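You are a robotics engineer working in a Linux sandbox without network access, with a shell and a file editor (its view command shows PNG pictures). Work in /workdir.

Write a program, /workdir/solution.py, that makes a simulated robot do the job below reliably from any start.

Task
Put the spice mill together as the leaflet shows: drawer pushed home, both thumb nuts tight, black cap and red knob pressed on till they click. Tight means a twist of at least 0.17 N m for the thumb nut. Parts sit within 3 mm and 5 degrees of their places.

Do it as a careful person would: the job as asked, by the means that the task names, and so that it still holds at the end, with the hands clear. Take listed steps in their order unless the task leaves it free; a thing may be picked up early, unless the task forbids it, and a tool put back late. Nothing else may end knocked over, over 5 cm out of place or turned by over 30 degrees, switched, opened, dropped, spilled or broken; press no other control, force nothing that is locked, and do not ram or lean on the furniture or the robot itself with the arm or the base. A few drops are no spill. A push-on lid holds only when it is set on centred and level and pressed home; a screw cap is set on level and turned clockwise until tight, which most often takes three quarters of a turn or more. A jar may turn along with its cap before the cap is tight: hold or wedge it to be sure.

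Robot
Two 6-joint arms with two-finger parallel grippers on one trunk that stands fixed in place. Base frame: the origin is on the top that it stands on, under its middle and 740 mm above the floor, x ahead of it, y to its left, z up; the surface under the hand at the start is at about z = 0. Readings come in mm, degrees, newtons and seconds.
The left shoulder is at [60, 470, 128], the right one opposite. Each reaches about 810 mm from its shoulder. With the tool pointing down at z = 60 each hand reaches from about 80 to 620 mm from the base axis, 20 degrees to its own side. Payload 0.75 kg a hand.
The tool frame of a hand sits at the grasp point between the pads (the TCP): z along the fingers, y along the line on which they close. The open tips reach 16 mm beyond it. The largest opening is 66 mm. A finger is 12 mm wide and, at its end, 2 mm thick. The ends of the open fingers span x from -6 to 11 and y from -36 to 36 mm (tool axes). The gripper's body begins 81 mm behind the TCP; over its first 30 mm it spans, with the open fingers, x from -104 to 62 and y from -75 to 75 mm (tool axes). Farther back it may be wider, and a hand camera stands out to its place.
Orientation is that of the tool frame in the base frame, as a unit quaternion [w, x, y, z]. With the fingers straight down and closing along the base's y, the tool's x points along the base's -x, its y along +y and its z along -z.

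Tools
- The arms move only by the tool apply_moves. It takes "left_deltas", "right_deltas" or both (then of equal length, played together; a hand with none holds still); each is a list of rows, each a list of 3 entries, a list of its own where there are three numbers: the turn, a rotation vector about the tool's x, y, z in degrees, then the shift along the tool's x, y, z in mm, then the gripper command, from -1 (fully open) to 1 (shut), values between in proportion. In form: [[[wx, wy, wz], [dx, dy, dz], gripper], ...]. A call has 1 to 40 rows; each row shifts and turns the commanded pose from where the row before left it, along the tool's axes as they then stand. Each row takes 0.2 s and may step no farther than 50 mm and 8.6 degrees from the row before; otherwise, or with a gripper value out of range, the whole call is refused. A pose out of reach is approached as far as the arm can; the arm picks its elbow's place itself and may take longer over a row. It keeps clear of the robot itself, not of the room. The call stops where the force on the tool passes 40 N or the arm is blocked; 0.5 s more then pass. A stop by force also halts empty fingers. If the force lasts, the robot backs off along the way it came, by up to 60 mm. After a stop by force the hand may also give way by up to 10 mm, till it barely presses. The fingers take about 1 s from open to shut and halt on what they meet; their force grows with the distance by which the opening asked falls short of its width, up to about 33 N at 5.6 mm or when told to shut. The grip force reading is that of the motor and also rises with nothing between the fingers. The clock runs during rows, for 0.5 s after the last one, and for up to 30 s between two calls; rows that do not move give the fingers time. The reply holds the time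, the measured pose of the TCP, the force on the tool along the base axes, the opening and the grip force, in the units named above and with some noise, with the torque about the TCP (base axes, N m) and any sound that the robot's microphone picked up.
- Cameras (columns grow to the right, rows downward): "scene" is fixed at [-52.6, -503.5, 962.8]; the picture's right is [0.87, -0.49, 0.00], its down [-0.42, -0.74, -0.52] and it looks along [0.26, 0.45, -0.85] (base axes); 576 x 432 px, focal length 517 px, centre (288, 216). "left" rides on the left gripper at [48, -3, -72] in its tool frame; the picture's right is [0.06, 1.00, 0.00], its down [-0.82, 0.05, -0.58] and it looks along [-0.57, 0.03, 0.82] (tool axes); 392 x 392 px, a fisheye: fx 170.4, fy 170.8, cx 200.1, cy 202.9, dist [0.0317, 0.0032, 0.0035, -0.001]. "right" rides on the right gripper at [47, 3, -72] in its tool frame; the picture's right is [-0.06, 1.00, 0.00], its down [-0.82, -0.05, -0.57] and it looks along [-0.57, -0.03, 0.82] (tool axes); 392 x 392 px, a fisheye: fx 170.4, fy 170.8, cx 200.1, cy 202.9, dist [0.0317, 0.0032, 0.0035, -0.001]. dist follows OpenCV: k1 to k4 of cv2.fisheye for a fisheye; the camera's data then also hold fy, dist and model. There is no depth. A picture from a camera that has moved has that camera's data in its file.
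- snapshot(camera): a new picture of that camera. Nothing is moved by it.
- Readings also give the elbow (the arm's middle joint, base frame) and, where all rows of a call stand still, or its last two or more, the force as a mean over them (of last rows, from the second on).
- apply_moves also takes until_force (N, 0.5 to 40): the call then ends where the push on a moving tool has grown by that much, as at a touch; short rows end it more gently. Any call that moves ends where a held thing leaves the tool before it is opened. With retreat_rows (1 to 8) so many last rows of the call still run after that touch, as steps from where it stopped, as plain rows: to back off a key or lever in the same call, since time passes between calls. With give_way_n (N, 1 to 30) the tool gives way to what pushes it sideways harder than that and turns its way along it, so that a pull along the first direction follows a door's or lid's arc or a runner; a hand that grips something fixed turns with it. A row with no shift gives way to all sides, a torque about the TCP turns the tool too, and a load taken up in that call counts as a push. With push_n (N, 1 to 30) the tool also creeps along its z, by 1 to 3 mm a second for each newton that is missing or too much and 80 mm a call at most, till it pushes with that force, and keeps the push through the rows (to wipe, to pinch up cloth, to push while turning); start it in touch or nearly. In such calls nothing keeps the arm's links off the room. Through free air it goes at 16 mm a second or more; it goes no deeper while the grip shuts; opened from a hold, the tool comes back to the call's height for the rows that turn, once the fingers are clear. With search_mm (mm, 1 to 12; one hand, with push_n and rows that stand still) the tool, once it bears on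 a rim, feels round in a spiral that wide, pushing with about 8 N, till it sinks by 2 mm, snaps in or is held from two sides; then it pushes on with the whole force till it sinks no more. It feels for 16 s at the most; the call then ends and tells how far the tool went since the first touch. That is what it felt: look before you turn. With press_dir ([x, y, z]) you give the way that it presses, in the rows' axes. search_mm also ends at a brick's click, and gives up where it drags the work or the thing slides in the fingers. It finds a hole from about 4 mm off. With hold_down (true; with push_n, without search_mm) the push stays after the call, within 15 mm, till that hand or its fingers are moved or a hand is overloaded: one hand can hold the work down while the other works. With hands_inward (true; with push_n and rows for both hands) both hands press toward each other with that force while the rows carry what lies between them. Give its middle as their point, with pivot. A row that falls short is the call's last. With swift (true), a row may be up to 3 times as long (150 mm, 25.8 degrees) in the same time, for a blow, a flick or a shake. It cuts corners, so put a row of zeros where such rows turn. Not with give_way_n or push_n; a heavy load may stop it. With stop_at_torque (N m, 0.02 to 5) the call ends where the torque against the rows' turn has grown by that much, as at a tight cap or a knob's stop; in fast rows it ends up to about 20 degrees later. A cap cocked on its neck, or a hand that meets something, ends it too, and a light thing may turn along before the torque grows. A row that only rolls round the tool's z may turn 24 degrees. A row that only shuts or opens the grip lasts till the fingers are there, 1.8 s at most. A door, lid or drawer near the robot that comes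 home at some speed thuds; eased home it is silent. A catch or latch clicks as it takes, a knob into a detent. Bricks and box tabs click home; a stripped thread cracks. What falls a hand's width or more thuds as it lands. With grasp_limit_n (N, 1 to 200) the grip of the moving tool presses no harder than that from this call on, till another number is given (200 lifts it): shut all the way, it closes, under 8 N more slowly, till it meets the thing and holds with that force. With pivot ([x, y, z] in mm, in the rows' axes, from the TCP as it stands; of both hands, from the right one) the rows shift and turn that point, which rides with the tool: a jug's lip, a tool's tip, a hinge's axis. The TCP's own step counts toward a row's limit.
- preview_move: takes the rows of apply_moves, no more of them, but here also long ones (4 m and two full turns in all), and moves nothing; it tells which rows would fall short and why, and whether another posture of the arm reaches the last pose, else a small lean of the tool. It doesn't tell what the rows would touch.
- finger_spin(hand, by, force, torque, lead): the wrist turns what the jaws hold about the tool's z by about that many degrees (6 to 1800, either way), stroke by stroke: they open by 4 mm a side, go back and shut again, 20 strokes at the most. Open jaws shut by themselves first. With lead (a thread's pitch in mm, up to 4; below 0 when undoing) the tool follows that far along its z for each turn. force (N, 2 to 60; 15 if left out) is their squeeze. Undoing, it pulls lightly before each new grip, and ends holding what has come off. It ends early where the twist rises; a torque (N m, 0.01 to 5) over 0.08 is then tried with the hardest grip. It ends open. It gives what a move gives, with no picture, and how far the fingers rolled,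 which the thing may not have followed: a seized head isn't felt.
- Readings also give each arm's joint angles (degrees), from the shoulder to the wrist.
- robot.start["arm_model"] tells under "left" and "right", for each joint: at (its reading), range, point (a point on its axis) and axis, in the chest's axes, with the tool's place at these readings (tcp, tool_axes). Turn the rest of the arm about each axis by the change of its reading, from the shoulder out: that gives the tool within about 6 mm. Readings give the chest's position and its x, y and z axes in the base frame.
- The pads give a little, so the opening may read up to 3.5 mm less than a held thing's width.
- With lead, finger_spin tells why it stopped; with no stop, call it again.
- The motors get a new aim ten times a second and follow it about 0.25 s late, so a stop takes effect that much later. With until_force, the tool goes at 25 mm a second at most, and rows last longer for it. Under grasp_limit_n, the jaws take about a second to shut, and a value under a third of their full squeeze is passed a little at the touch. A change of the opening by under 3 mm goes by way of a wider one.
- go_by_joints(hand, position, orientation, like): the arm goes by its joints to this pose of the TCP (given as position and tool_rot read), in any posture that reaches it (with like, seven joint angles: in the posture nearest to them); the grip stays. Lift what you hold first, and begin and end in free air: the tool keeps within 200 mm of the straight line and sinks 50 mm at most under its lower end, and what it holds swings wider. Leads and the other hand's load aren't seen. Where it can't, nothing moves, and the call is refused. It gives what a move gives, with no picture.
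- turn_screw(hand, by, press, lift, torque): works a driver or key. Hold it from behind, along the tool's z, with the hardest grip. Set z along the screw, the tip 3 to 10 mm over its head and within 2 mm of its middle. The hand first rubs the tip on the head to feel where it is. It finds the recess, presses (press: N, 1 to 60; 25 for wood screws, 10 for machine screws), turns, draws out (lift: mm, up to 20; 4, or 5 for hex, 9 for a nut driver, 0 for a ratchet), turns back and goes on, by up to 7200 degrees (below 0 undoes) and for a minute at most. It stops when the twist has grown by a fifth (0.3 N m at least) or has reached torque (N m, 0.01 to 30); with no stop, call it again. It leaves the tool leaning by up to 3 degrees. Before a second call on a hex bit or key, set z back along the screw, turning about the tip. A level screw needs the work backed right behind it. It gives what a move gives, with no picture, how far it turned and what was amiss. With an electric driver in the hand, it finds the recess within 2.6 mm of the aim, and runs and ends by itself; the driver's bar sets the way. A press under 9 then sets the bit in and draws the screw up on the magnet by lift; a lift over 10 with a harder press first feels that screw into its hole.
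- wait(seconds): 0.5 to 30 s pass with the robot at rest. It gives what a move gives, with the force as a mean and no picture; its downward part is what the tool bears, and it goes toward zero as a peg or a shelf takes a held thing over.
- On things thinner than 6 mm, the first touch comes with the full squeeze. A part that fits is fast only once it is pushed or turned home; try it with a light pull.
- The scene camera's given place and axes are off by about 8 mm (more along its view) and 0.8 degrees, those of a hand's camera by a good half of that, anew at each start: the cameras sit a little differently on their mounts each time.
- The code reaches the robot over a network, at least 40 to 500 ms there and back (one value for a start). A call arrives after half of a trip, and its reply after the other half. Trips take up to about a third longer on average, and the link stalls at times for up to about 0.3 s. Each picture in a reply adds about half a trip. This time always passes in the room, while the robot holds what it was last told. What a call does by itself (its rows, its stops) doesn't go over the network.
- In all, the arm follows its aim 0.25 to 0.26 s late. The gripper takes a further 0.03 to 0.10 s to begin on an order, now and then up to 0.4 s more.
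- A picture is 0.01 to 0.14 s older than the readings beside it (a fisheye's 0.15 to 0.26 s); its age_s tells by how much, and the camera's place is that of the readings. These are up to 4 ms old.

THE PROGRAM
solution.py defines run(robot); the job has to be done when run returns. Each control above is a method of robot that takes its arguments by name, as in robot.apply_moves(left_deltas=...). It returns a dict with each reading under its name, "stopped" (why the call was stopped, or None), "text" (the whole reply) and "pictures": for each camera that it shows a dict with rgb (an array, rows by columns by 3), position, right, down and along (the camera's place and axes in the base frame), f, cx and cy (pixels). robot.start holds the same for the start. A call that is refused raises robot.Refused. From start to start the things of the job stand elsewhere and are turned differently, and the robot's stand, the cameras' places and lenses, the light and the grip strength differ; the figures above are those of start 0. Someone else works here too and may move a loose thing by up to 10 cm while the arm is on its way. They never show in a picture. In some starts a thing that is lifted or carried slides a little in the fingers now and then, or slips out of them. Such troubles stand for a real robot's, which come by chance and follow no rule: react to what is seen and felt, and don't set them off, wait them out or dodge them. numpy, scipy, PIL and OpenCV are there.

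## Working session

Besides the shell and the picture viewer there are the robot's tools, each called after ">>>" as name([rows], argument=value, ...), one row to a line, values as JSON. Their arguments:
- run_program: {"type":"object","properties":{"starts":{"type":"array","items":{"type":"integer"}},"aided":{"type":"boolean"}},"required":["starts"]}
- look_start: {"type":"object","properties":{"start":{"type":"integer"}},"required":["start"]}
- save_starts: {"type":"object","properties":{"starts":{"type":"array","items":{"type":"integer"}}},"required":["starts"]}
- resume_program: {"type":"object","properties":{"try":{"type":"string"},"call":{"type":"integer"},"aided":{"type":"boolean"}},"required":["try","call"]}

Start 0 reads:
t: 0.0
left_position: [301.9, 184.4, 242.1]
left_tool_rot: [-0.004, 0.002, 1.0, 0.005]
left_wrist_force: [-0.9, 0.4, -0.4]
left_wrist_torque: [0.0, 0.05, 0.03]
left_width: 66.1
left_grasp_force: 0.1
left_joint angles: [49.8, 3.5, 0.0, 83.1, 0.0, 94.3, 49.5]
left_elbow: [110.7, 409.5, 421.9]
right_position: [395.7, -470.0, 234.7]
right_tool_rot: [-0.007, -0.002, 1.0, -0.002]
right_wrist_force: [-0.1, 1.3, -0.1]
right_wrist_torque: [0.02, 0.01, 0.0]
right_width: 65.9
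right_grasp_force: 0.0
right_joint angles: [0.1, -3.9, 0.0, 93.4, -0.2, 91.5, -0.2]
right_elbow: [98.2, -469.4, 431.8]
chest position: [0.0, -0.1, 128.2]
chest axes: [[1.0, 0.0, 0.0], [0.0, 1.0, 0.0], [0.0, 0.0, 1.0]]
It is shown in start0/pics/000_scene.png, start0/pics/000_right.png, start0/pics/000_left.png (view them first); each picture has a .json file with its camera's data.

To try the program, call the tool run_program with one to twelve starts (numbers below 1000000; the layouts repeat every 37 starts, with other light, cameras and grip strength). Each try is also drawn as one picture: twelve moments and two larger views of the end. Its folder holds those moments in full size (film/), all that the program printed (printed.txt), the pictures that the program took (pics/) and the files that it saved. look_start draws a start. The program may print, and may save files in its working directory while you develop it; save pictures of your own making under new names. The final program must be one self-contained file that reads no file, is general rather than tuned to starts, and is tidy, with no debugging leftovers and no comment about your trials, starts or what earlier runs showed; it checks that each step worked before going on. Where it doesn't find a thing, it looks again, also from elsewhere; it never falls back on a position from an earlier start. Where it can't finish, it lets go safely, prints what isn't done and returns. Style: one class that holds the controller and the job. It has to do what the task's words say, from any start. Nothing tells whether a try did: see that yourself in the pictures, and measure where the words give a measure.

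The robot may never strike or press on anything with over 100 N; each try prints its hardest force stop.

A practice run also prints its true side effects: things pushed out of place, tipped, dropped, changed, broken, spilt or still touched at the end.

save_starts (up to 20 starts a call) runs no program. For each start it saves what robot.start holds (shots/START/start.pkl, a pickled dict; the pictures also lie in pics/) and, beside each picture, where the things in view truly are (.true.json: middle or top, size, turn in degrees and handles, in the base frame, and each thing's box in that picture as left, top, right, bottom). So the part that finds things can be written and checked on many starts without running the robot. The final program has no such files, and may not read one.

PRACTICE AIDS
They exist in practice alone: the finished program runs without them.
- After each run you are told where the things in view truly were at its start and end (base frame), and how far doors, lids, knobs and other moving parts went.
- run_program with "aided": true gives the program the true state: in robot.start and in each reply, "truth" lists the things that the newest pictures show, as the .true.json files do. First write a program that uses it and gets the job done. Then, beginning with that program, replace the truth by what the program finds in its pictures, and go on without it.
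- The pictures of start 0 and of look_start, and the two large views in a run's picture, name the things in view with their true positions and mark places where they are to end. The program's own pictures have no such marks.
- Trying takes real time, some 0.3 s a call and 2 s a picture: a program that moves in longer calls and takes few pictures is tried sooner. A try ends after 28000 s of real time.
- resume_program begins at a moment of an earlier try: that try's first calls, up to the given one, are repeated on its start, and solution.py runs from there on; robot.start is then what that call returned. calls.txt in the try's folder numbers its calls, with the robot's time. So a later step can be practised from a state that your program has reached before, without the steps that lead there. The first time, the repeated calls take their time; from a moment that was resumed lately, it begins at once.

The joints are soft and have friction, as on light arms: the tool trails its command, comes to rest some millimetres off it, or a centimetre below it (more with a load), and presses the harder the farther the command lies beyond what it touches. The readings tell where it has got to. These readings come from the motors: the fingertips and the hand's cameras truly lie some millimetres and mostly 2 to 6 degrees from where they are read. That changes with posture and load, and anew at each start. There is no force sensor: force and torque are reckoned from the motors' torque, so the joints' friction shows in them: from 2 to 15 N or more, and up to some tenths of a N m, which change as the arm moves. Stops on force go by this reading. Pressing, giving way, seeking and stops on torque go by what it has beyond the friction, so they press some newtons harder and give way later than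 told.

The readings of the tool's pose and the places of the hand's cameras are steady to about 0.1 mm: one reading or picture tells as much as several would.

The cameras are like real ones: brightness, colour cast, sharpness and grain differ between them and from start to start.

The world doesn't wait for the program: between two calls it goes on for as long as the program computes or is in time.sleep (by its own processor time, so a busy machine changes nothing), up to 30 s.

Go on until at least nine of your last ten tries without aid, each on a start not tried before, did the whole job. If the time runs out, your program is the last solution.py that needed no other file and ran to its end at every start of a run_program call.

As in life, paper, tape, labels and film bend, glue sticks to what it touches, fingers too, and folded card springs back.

```bash
cd /workdir; ls -laR . | head -60; nproc; free -g; python3 -c "import cv2, scipy, numpy; print(cv2.__version__, scipy.__version__, numpy.__version__)"; pip list 2>/dev/null
```

```text
.:
total 16
drwxr-xr-x  4 agent agent 4096 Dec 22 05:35 .
drwxr-xr-x 22 root  root  4096 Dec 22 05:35 ..
drwxr-xr-x  2 agent agent 4096 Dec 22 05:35 pics
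drwxr-xr-x  3 agent agent 4096 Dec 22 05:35 start0

./pics:
total 8
drwxr-xr-x 2 agent agent 4096 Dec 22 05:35 .
drwxr-xr-x 4 agent agent 4096 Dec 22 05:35 ..

./start0:
total 12
drwxr-xr-x 3 agent agent 4096 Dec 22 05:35 .
drwxr-xr-x 4 agent agent 4096 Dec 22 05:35 ..
drwxr-xr-x 2 agent agent 4096 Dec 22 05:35 pics

./start0/pics:
total 804
drwxr-xr-x 2 agent agent   4096 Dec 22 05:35 .
drwxr-xr-x 3 agent agent   4096 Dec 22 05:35 ..
-rw-r--r-- 1 agent agent    269 Jan  1  1970 000_left.json
-rw-r--r-- 1 agent agent 219937 Jan  1  1970 000_left.png
-rw-r--r-- 1 agent agent    273 Jan  1  1970 000_right.json
-rw-r--r-- 1 agent agent 187357 Jan  1  1970 000_right.png
-rw-r--r-- 1 agent agent    195 Jan  1  1970 000_scene.json
-rw-r--r-- 1 agent agent 392384 Jan  1  1970 000_scene.png
2
               total        used        free      shared  buff/cache   available
Mem:               3           0           3           0           0           3
Swap:              0           0           0
4.12.0 1.16.1 2.3.5
```

View /workdir/start0/pics/000_scene.png

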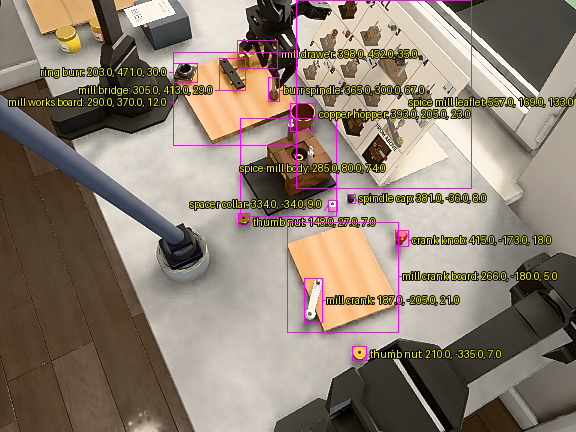

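View /workdir/start0/pics/000_right.png

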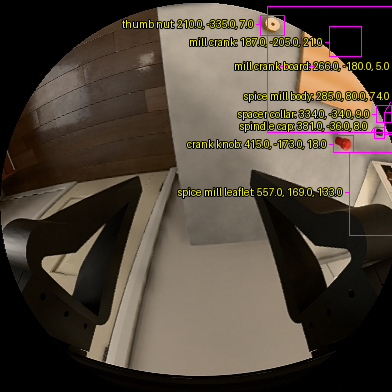

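View /workdir/start0/pics/000_left.png

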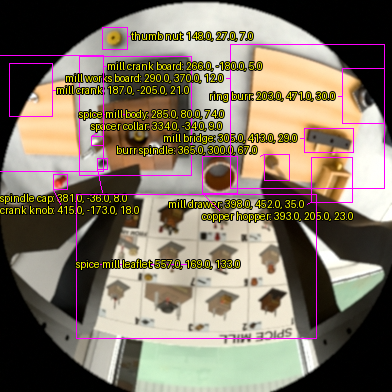

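>>> save_starts(starts=[0,1,2,3,4,5,6,7,8,9,10,11,12,13,14,15,16,17,18,19])

```text
shots/0: start.pkl, pics/000_scene.true.json, pics/000_right.true.json, pics/000_left.true.json
shots/1: start.pkl, pics/000_scene.true.json, pics/000_right.true.json, pics/000_left.true.json
shots/2: start.pkl, pics/000_scene.true.json, pics/000_right.true.json, pics/000_left.true.json
shots/3: start.pkl, pics/000_scene.true.json, pics/000_right.true.json, pics/000_left.true.json
shots/4: start.pkl, pics/000_scene.true.json, pics/000_right.true.json, pics/000_left.true.json
shots/5: start.pkl, pics/000_scene.true.json, pics/000_right.true.json, pics/000_left.true.json
shots/6: start.pkl, pics/000_scene.true.json, pics/000_right.true.json, pics/000_left.true.json
shots/7: start.pkl, pics/000_scene.true.json, pics/000_right.true.json, pics/000_left.true.json
shots/8: start.pkl, pics/000_scene.true.json, pics/000_right.true.json, pics/000_left.true.json
shots/9: start.pkl, pics/000_scene.true.json, pics/000_right.true.json, pics/000_left.true.json
shots/10: start.pkl, pics/000_scene.true.json, pics/000_right.true.json, pics/000_left.true.json
shots/11: start.pkl, pics/000_scene.true.json, pics/000_right.true.json, pics/000_left.true.json
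shots/12: start.pkl, pics/000_scene.true.json, pics/000_right.true.json, pics/000_left.true.json
shots/13: start.pkl, pics/000_scene.true.json, pics/000_right.true.json, pics/000_left.true.json
shots/14: start.pkl, pics/000_scene.true.json, pics/000_right.true.json, pics/000_left.true.json
shots/15: start.pkl, pics/000_scene.true.json, pics/000_right.true.json, pics/000_left.true.json
shots/16: start.pkl, pics/000_scene.true.json, pics/000_right.true.json, pics/000_left.true.json
shots/17: start.pkl, pics/000_scene.true.json, pics/000_right.true.json, pics/000_left.true.json
shots/18: start.pkl, pics/000_scene.true.json, pics/000_right.true.json, pics/000_left.true.json
shots/19: start.pkl, pics/000_scene.true.json, pics/000_right.true.json, pics/000_left.true.json
```

```bash
cd /workdir; cat start0/pics/*.json; ls -R shots | head -30
```

```text
{"position": [254.7, 182.1, 314.8], "right": [-0.0558, 0.9984, 0.013], "down": [0.8219, 0.0386, 0.5683], "along": [0.5668, 0.0424, -0.8227], "f": 170.4, "cx": 200.1, "cy": 202.9, "fy": 170.8, "dist": [0.0317, 0.0032, 0.0035, -0.001], "model": "fisheye", "age_s": 0.211}{"position": [348.2, -466.7, 307.6], "right": [0.0559, 0.9984, -0.0028], "down": [0.8253, -0.0447, 0.5629], "along": [0.5619, -0.0338, -0.8265], "f": 170.4, "cx": 200.1, "cy": 202.9, "fy": 170.8, "dist": [0.0317, 0.0032, 0.0035, -0.001], "model": "fisheye", "age_s": 0.194}{"position": [-52.6, -503.5, 962.8], "right": [0.8691, -0.4946, 0.0], "down": [-0.4229, -0.743, -0.5187], "along": [0.2566, 0.4508, -0.8549], "f": 517.0, "cx": 288.0, "cy": 216.0, "age_s": 0.054}shots:
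0
1
10
11
12
13
14
15
16
17
18
19
2
3
4
5
6
7
8
9

shots/0:
pics
start.pkl

shots/0/pics:
000_left.json
000_left.png
000_left.true.json
```

>>> save_starts(starts=[20,21,22,23,24,25,26,27,28,29,30,31,32,33,34,35,36,37,38,39])

```text
shots/20: start.pkl, pics/000_scene.true.json, pics/000_right.true.json, pics/000_left.true.json
shots/21: start.pkl, pics/000_scene.true.json, pics/000_right.true.json, pics/000_left.true.json
shots/22: start.pkl, pics/000_scene.true.json, pics/000_right.true.json, pics/000_left.true.json
shots/23: start.pkl, pics/000_scene.true.json, pics/000_right.true.json, pics/000_left.true.json
shots/24: start.pkl, pics/000_scene.true.json, pics/000_right.true.json, pics/000_left.true.json
shots/25: start.pkl, pics/000_scene.true.json, pics/000_right.true.json, pics/000_left.true.json
shots/26: start.pkl, pics/000_scene.true.json, pics/000_right.true.json, pics/000_left.true.json
shots/27: start.pkl, pics/000_scene.true.json, pics/000_right.true.json, pics/000_left.true.json
shots/28: start.pkl, pics/000_scene.true.json, pics/000_right.true.json, pics/000_left.true.json
shots/29: start.pkl, pics/000_scene.true.json, pics/000_right.true.json, pics/000_left.true.json
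shots/30: start.pkl, pics/000_scene.true.json, pics/000_right.true.json, pics/000_left.true.json
shots/31: start.pkl, pics/000_scene.true.json, pics/000_right.true.json, pics/000_left.true.json
shots/32: start.pkl, pics/000_scene.true.json, pics/000_right.true.json, pics/000_left.true.json
shots/33: start.pkl, pics/000_scene.true.json, pics/000_right.true.json, pics/000_left.true.json
shots/34: start.pkl, pics/000_scene.true.json, pics/000_right.true.json, pics/000_left.true.json
shots/35: start.pkl, pics/000_scene.true.json, pics/000_right.true.json, pics/000_left.true.json
shots/36: start.pkl, pics/000_scene.true.json, pics/000_right.true.json, pics/000_left.true.json
shots/37: start.pkl, pics/000_scene.true.json, pics/000_right.true.json, pics/000_left.true.json
shots/38: start.pkl, pics/000_scene.true.json, pics/000_right.true.json, pics/000_left.true.json
shots/39: start.pkl, pics/000_scene.true.json, pics/000_right.true.json, pics/000_left.true.json
```

```bash
cd /workdir; cat shots/0/pics/000_scene.true.json; echo; python3 -c "
import pickle
d=pickle.load(open('shots/0/start.pkl','rb'))
for k,v in d.items():
    if k=='pictures':
        for c,p in v.items(): print(c,{a:(b if a!='rgb' else b.shape) for a,b in p.items()})
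    else: print(k,':',v)
"
mkdir -p v; python3 -c "
import cv2
im=cv2.imread('shots/0/pics/000_scene.png'); cv2.imwrite('v/a.png',cv2.resize(im,None,fx=3,fy=3,interpolation=cv2.INTER_CUBIC))
im=cv2.imread('shots/0/pics/000_left.png'); cv2.imwrite('v/b.png',cv2.resize(im,None,fx=3,fy=3,interpolation=cv2.INTER_CUBIC))"
```

```text
{"time_s": 0.0, "things": [{"name": "spice mill body", "centre": [285.0, 80.0, 74.0], "size": [140.0, 175.0, 148.0], "yaw": -90.0, "tilt": 0, "foot_top_z": [0.0, 148.0], "box": [240, 118, 336, 216]}, {"name": "mill drawer", "centre": [398.0, 452.0, 35.0], "size": [59.0, 111.0, 36.0], "yaw": -89.0, "tilt": 0, "foot_top_z": [17.0, 53.0], "box": [237, 40, 277, 68]}, {"name": "ring burr", "centre": [203.0, 471.0, 30.0], "size": [48.0, 48.0, 26.0], "yaw": 139.0, "tilt": 0, "foot_top_z": [17.0, 43.0], "box": [173, 63, 197, 82]}, {"name": "burr spindle", "centre": [365.0, 300.0, 67.0], "size": [26.0, 26.0, 121.0], "yaw": -90.0, "tilt": 0, "foot_top_z": [6.0, 127.0], "box": [268, 77, 279, 101]}, {"name": "copper hopper", "centre": [393.0, 205.0, 23.0], "size": [58.0, 58.0, 46.0], "yaw": -131.0, "tilt": 0, "foot_top_z": [0.0, 46.0], "box": [290, 103, 315, 131]}, {"name": "mill bridge", "centre": [305.0, 413.0, 29.0], "size": [108.0, 22.0, 8.0], "yaw": -90.0, "tilt": 0, "foot_top_z": [25.0, 33.0], "box": [219, 58, 245, 90]}, {"name": "spacer collar", "centre": [334.0, -34.0, 9.0], "size": [18.0, 18.0, 18.0], "yaw": -78.0, "tilt": 0, "foot_top_z": [0.0, 18.0], "box": [328, 200, 337, 211]}, {"name": "mill crank", "centre": [187.0, -205.0, 21.0], "size": [90.0, 21.0, 21.0], "yaw": 46.0, "tilt": 0, "foot_top_z": [10.0, 31.0], "box": [304, 278, 322, 322]}, {"name": "thumb nut", "centre": [148.0, 27.0, 7.0], "size": [25.0, 25.0, 14.0], "yaw": -177.0, "tilt": 0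, "foot_top_z": [0.0, 14.0], "box": [238, 213, 249, 225]}, {"name": "thumb nut", "centre": [210.0, -335.0, 7.0], "size": [25.0, 25.0, 14.0], "yaw": -109.0, "tilt": 0, "foot_top_z": [0.0, 14.0], "box": [352, 346, 366, 360]}, {"name": "spindle cap", "centre": [381.0, -36.0, 8.0], "size": [16.0, 16.0, 16.0], "yaw": -38.0, "tilt": 0, "foot_top_z": [0.0, 16.0], "box": [347, 194, 355, 203]}, {"name": "crank knob", "centre": [415.0, -173.0, 18.0], "size": [25.0, 24.0, 36.0], "yaw": -148.0, "tilt": 0, "foot_top_z": [0.0, 36.0], "box": [395, 230, 408, 246]}, {"name": "spice mill leaflet", "centre": [557.0, 169.0, 133.0], "size": [420.0, 193.0, 265.0], "yaw": -91.0, "tilt": 0, "foot_top_z": [0.0, 265.0], "box": [296, 0, 471, 188]}, {"name": "mill works board", "centre": [290.0, 370.0, 12.0], "size": [240.0, 230.0, 24.0], "yaw": -90.0, "tilt": 0, "foot_top_z": [0.0, 25.0], "box": [173, 52, 296, 145]}, {"name": "mill crank board", "centre": [266.0, -180.0, 5.0], "size": [200.0, 160.0, 10.0], "yaw": -98.0, "tilt": 0, "foot_top_z": [0.0, 10.0], "box": [287, 222, 398, 332]}]}
stopped : None
text : t: 0.0
left_position: [301.9, 184.4, 242.1]
left_tool_rot: [-0.004, 0.002, 1.0, 0.005]
left_wrist_force: [-0.9, 0.4, -0.4]
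left_wrist_torque: [0.0, 0.05, 0.03]
left_width: 66.1
left_grasp_force: 0.1
left_joint angles: [49.8, 3.5, 0.0, 83.1, 0.0, 94.3, 49.5]
left_elbow: [110.7, 409.5, 421.9]
right_position: [395.7, -470.0, 234.7]
right_tool_rot: [-0.007, -0.002, 1.0, -0.002]
right_wrist_force: [-0.1, 1.3, -0.1]
right_wrist_torque: [0.02, 0.01, 0.0]
right_width: 65.9
right_grasp_force: 0.0
right_joint angles: [0.1, -3.9, 0.0, 93.4, -0.2, 91.5, -0.2]
right_elbow: [98.2, -469.4, 431.8]
chest position: [0.0, -0.1, 128.2]
chest axes: [[1.0, 0.0, 0.0], [0.0, 1.0, 0.0], [0.0, 0.0, 1.0]]
t : 0.0
left_position : [301.9, 184.4, 242.1]
left_tool_rot : [-0.004, 0.002, 1.0, 0.005]
left_wrist_force : [-0.9, 0.4, -0.4]
left_wrist_torque : [0.0, 0.05, 0.03]
left_width : 66.1
left_grasp_force : 0.1
left_joint angles : [49.8, 3.5, 0.0, 83.1, 0.0, 94.3, 49.5]
left_elbow : [110.7, 409.5, 421.9]
right_position : [395.7, -470.0, 234.7]
right_tool_rot : [-0.007, -0.002, 1.0, -0.002]
right_wrist_force : [-0.1, 1.3, -0.1]
right_wrist_torque : [0.02, 0.01, 0.0]
right_width : 65.9
right_grasp_force : 0.0
right_joint angles : [0.1, -3.9, 0.0, 93.4, -0.2, 91.5, -0.2]
right_elbow : [98.2, -469.4, 431.8]
chest position : [0.0, -0.1, 128.2]
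chest axes : [[1.0, 0.0, 0.0], [0.0, 1.0, 0.0], [0.0, 0.0, 1.0]]
scene {'position': array([ -52.6, -503.5,  962.8]), 'right': array([ 0.8691, -0.4946,  0.    ]), 'down': array([-0.4229, -0.743 , -0.5187]), 'along': array([ 0.2566,  0.4508, -0.8549]), 'f': 517.0, 'cx': 288.0, 'cy': 216.0, 'age_s': 0.054, 'rgb': (432, 576, 3)}
right {'position': array([ 348.2, -466.7,  307.6]), 'right': array([ 0.0559,  0.9984, -0.0028]), 'down': array([ 0.8253, -0.0447,  0.5629]), 'along': array([ 0.5619, -0.0338, -0.8265]), 'f': 170.4, 'cx': 200.1, 'cy': 202.9, 'fy': 170.8, 'dist': array([ 0.0317,  0.0032,  0.0035, -0.001 ]), 'model': 'fisheye', 'age_s': 0.194, 'rgb': (392, 392, 3)}
left {'position': array([254.7, 182.1, 314.8]), 'right': array([-0.0558,  0.9984,  0.013 ]), 'down': array([0.8219, 0.0386, 0.5683]), 'along': array([ 0.5668,  0.0424, -0.8227]), 'f': 170.4, 'cx': 200.1, 'cy': 202.9, 'fy': 170.8, 'dist': array([ 0.0317,  0.0032,  0.0035, -0.001 ]), 'model': 'fisheye', 'age_s': 0.211, 'rgb': (392, 392, 3)}
arm_model : {'left': {'at': [49.77, 3.48, 0.0, 83.09, 0.0, 94.27, 49.48], 'range': [[-175.0, 175.0], [-104.0, 70.0], [0.0, 0.0], [2.0, 178.0], [-175.0, 175.0], [-105.0, 126.0], [-175.0, 175.0]], 'point': [[60.0, 470.0, -48.0], [60.0, 470.0, 0.0], [60.0, 470.0, 0.0], [110.2, 410.7, 295.9], [239.1, 258.3, 307.8], [303.6, 182.1, 313.8], [302.6, 183.3, 209.1]], 'axis': [[0.0, 0.0, -1.0], [0.7634, 0.6459, 0.0], [0.0, 0.0, 0.0], [0.7634, 0.6459, 0.0], [-0.6448, 0.762, -0.0598], [0.7634, 0.6459, 0.0], [0.0095, -0.0112, 0.9999]], 'slides': [False, False, False, False, False, False, False], 'tcp': [301.8, 184.4, 114.1], 'tool_axes': [[-1.0, 0.0041, 0.0087], [0.0042, 0.9999, 0.0112], [-0.0087, 0.0112, -0.9999]]}, 'right': {'at': [0.1, -3.94, 0.0, 93.37, -0.16, 91.46, -0.17], 'range':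 [[-175.0, 175.0], [-104.0, 70.0], [0.0, 0.0], [2.0, 178.0], [-175.0, 175.0], [-105.0, 126.0], [-175.0, 175.0]], 'point': [[60.0, -470.0, -48.0], [60.0, -470.0, 0.0], [60.0, -470.0, 0.0], [98.8, -469.9, 303.4], [298.8, -469.6, 305.4], [398.8, -469.4, 306.4], [397.1, -469.7, 201.7]], 'axis': [[0.0, 0.0, 1.0], [-0.0018, 1.0, 0.0], [0.0, 0.0, 0.0], [-0.0018, 1.0, 0.0], [0.9999, 0.0018, 0.01], [-0.0018, 1.0, -0.0028], [-0.0155, -0.0028, -0.9999]], 'slides': [False, False, False, False, False, False, False], 'tcp': [395.7, -470.0, 106.7], 'tool_axes': [[-0.9999, -0.0038, 0.0147], [-0.0039, 1.0, -0.0028], [-0.0147, -0.0028, -0.9999]]}}
```

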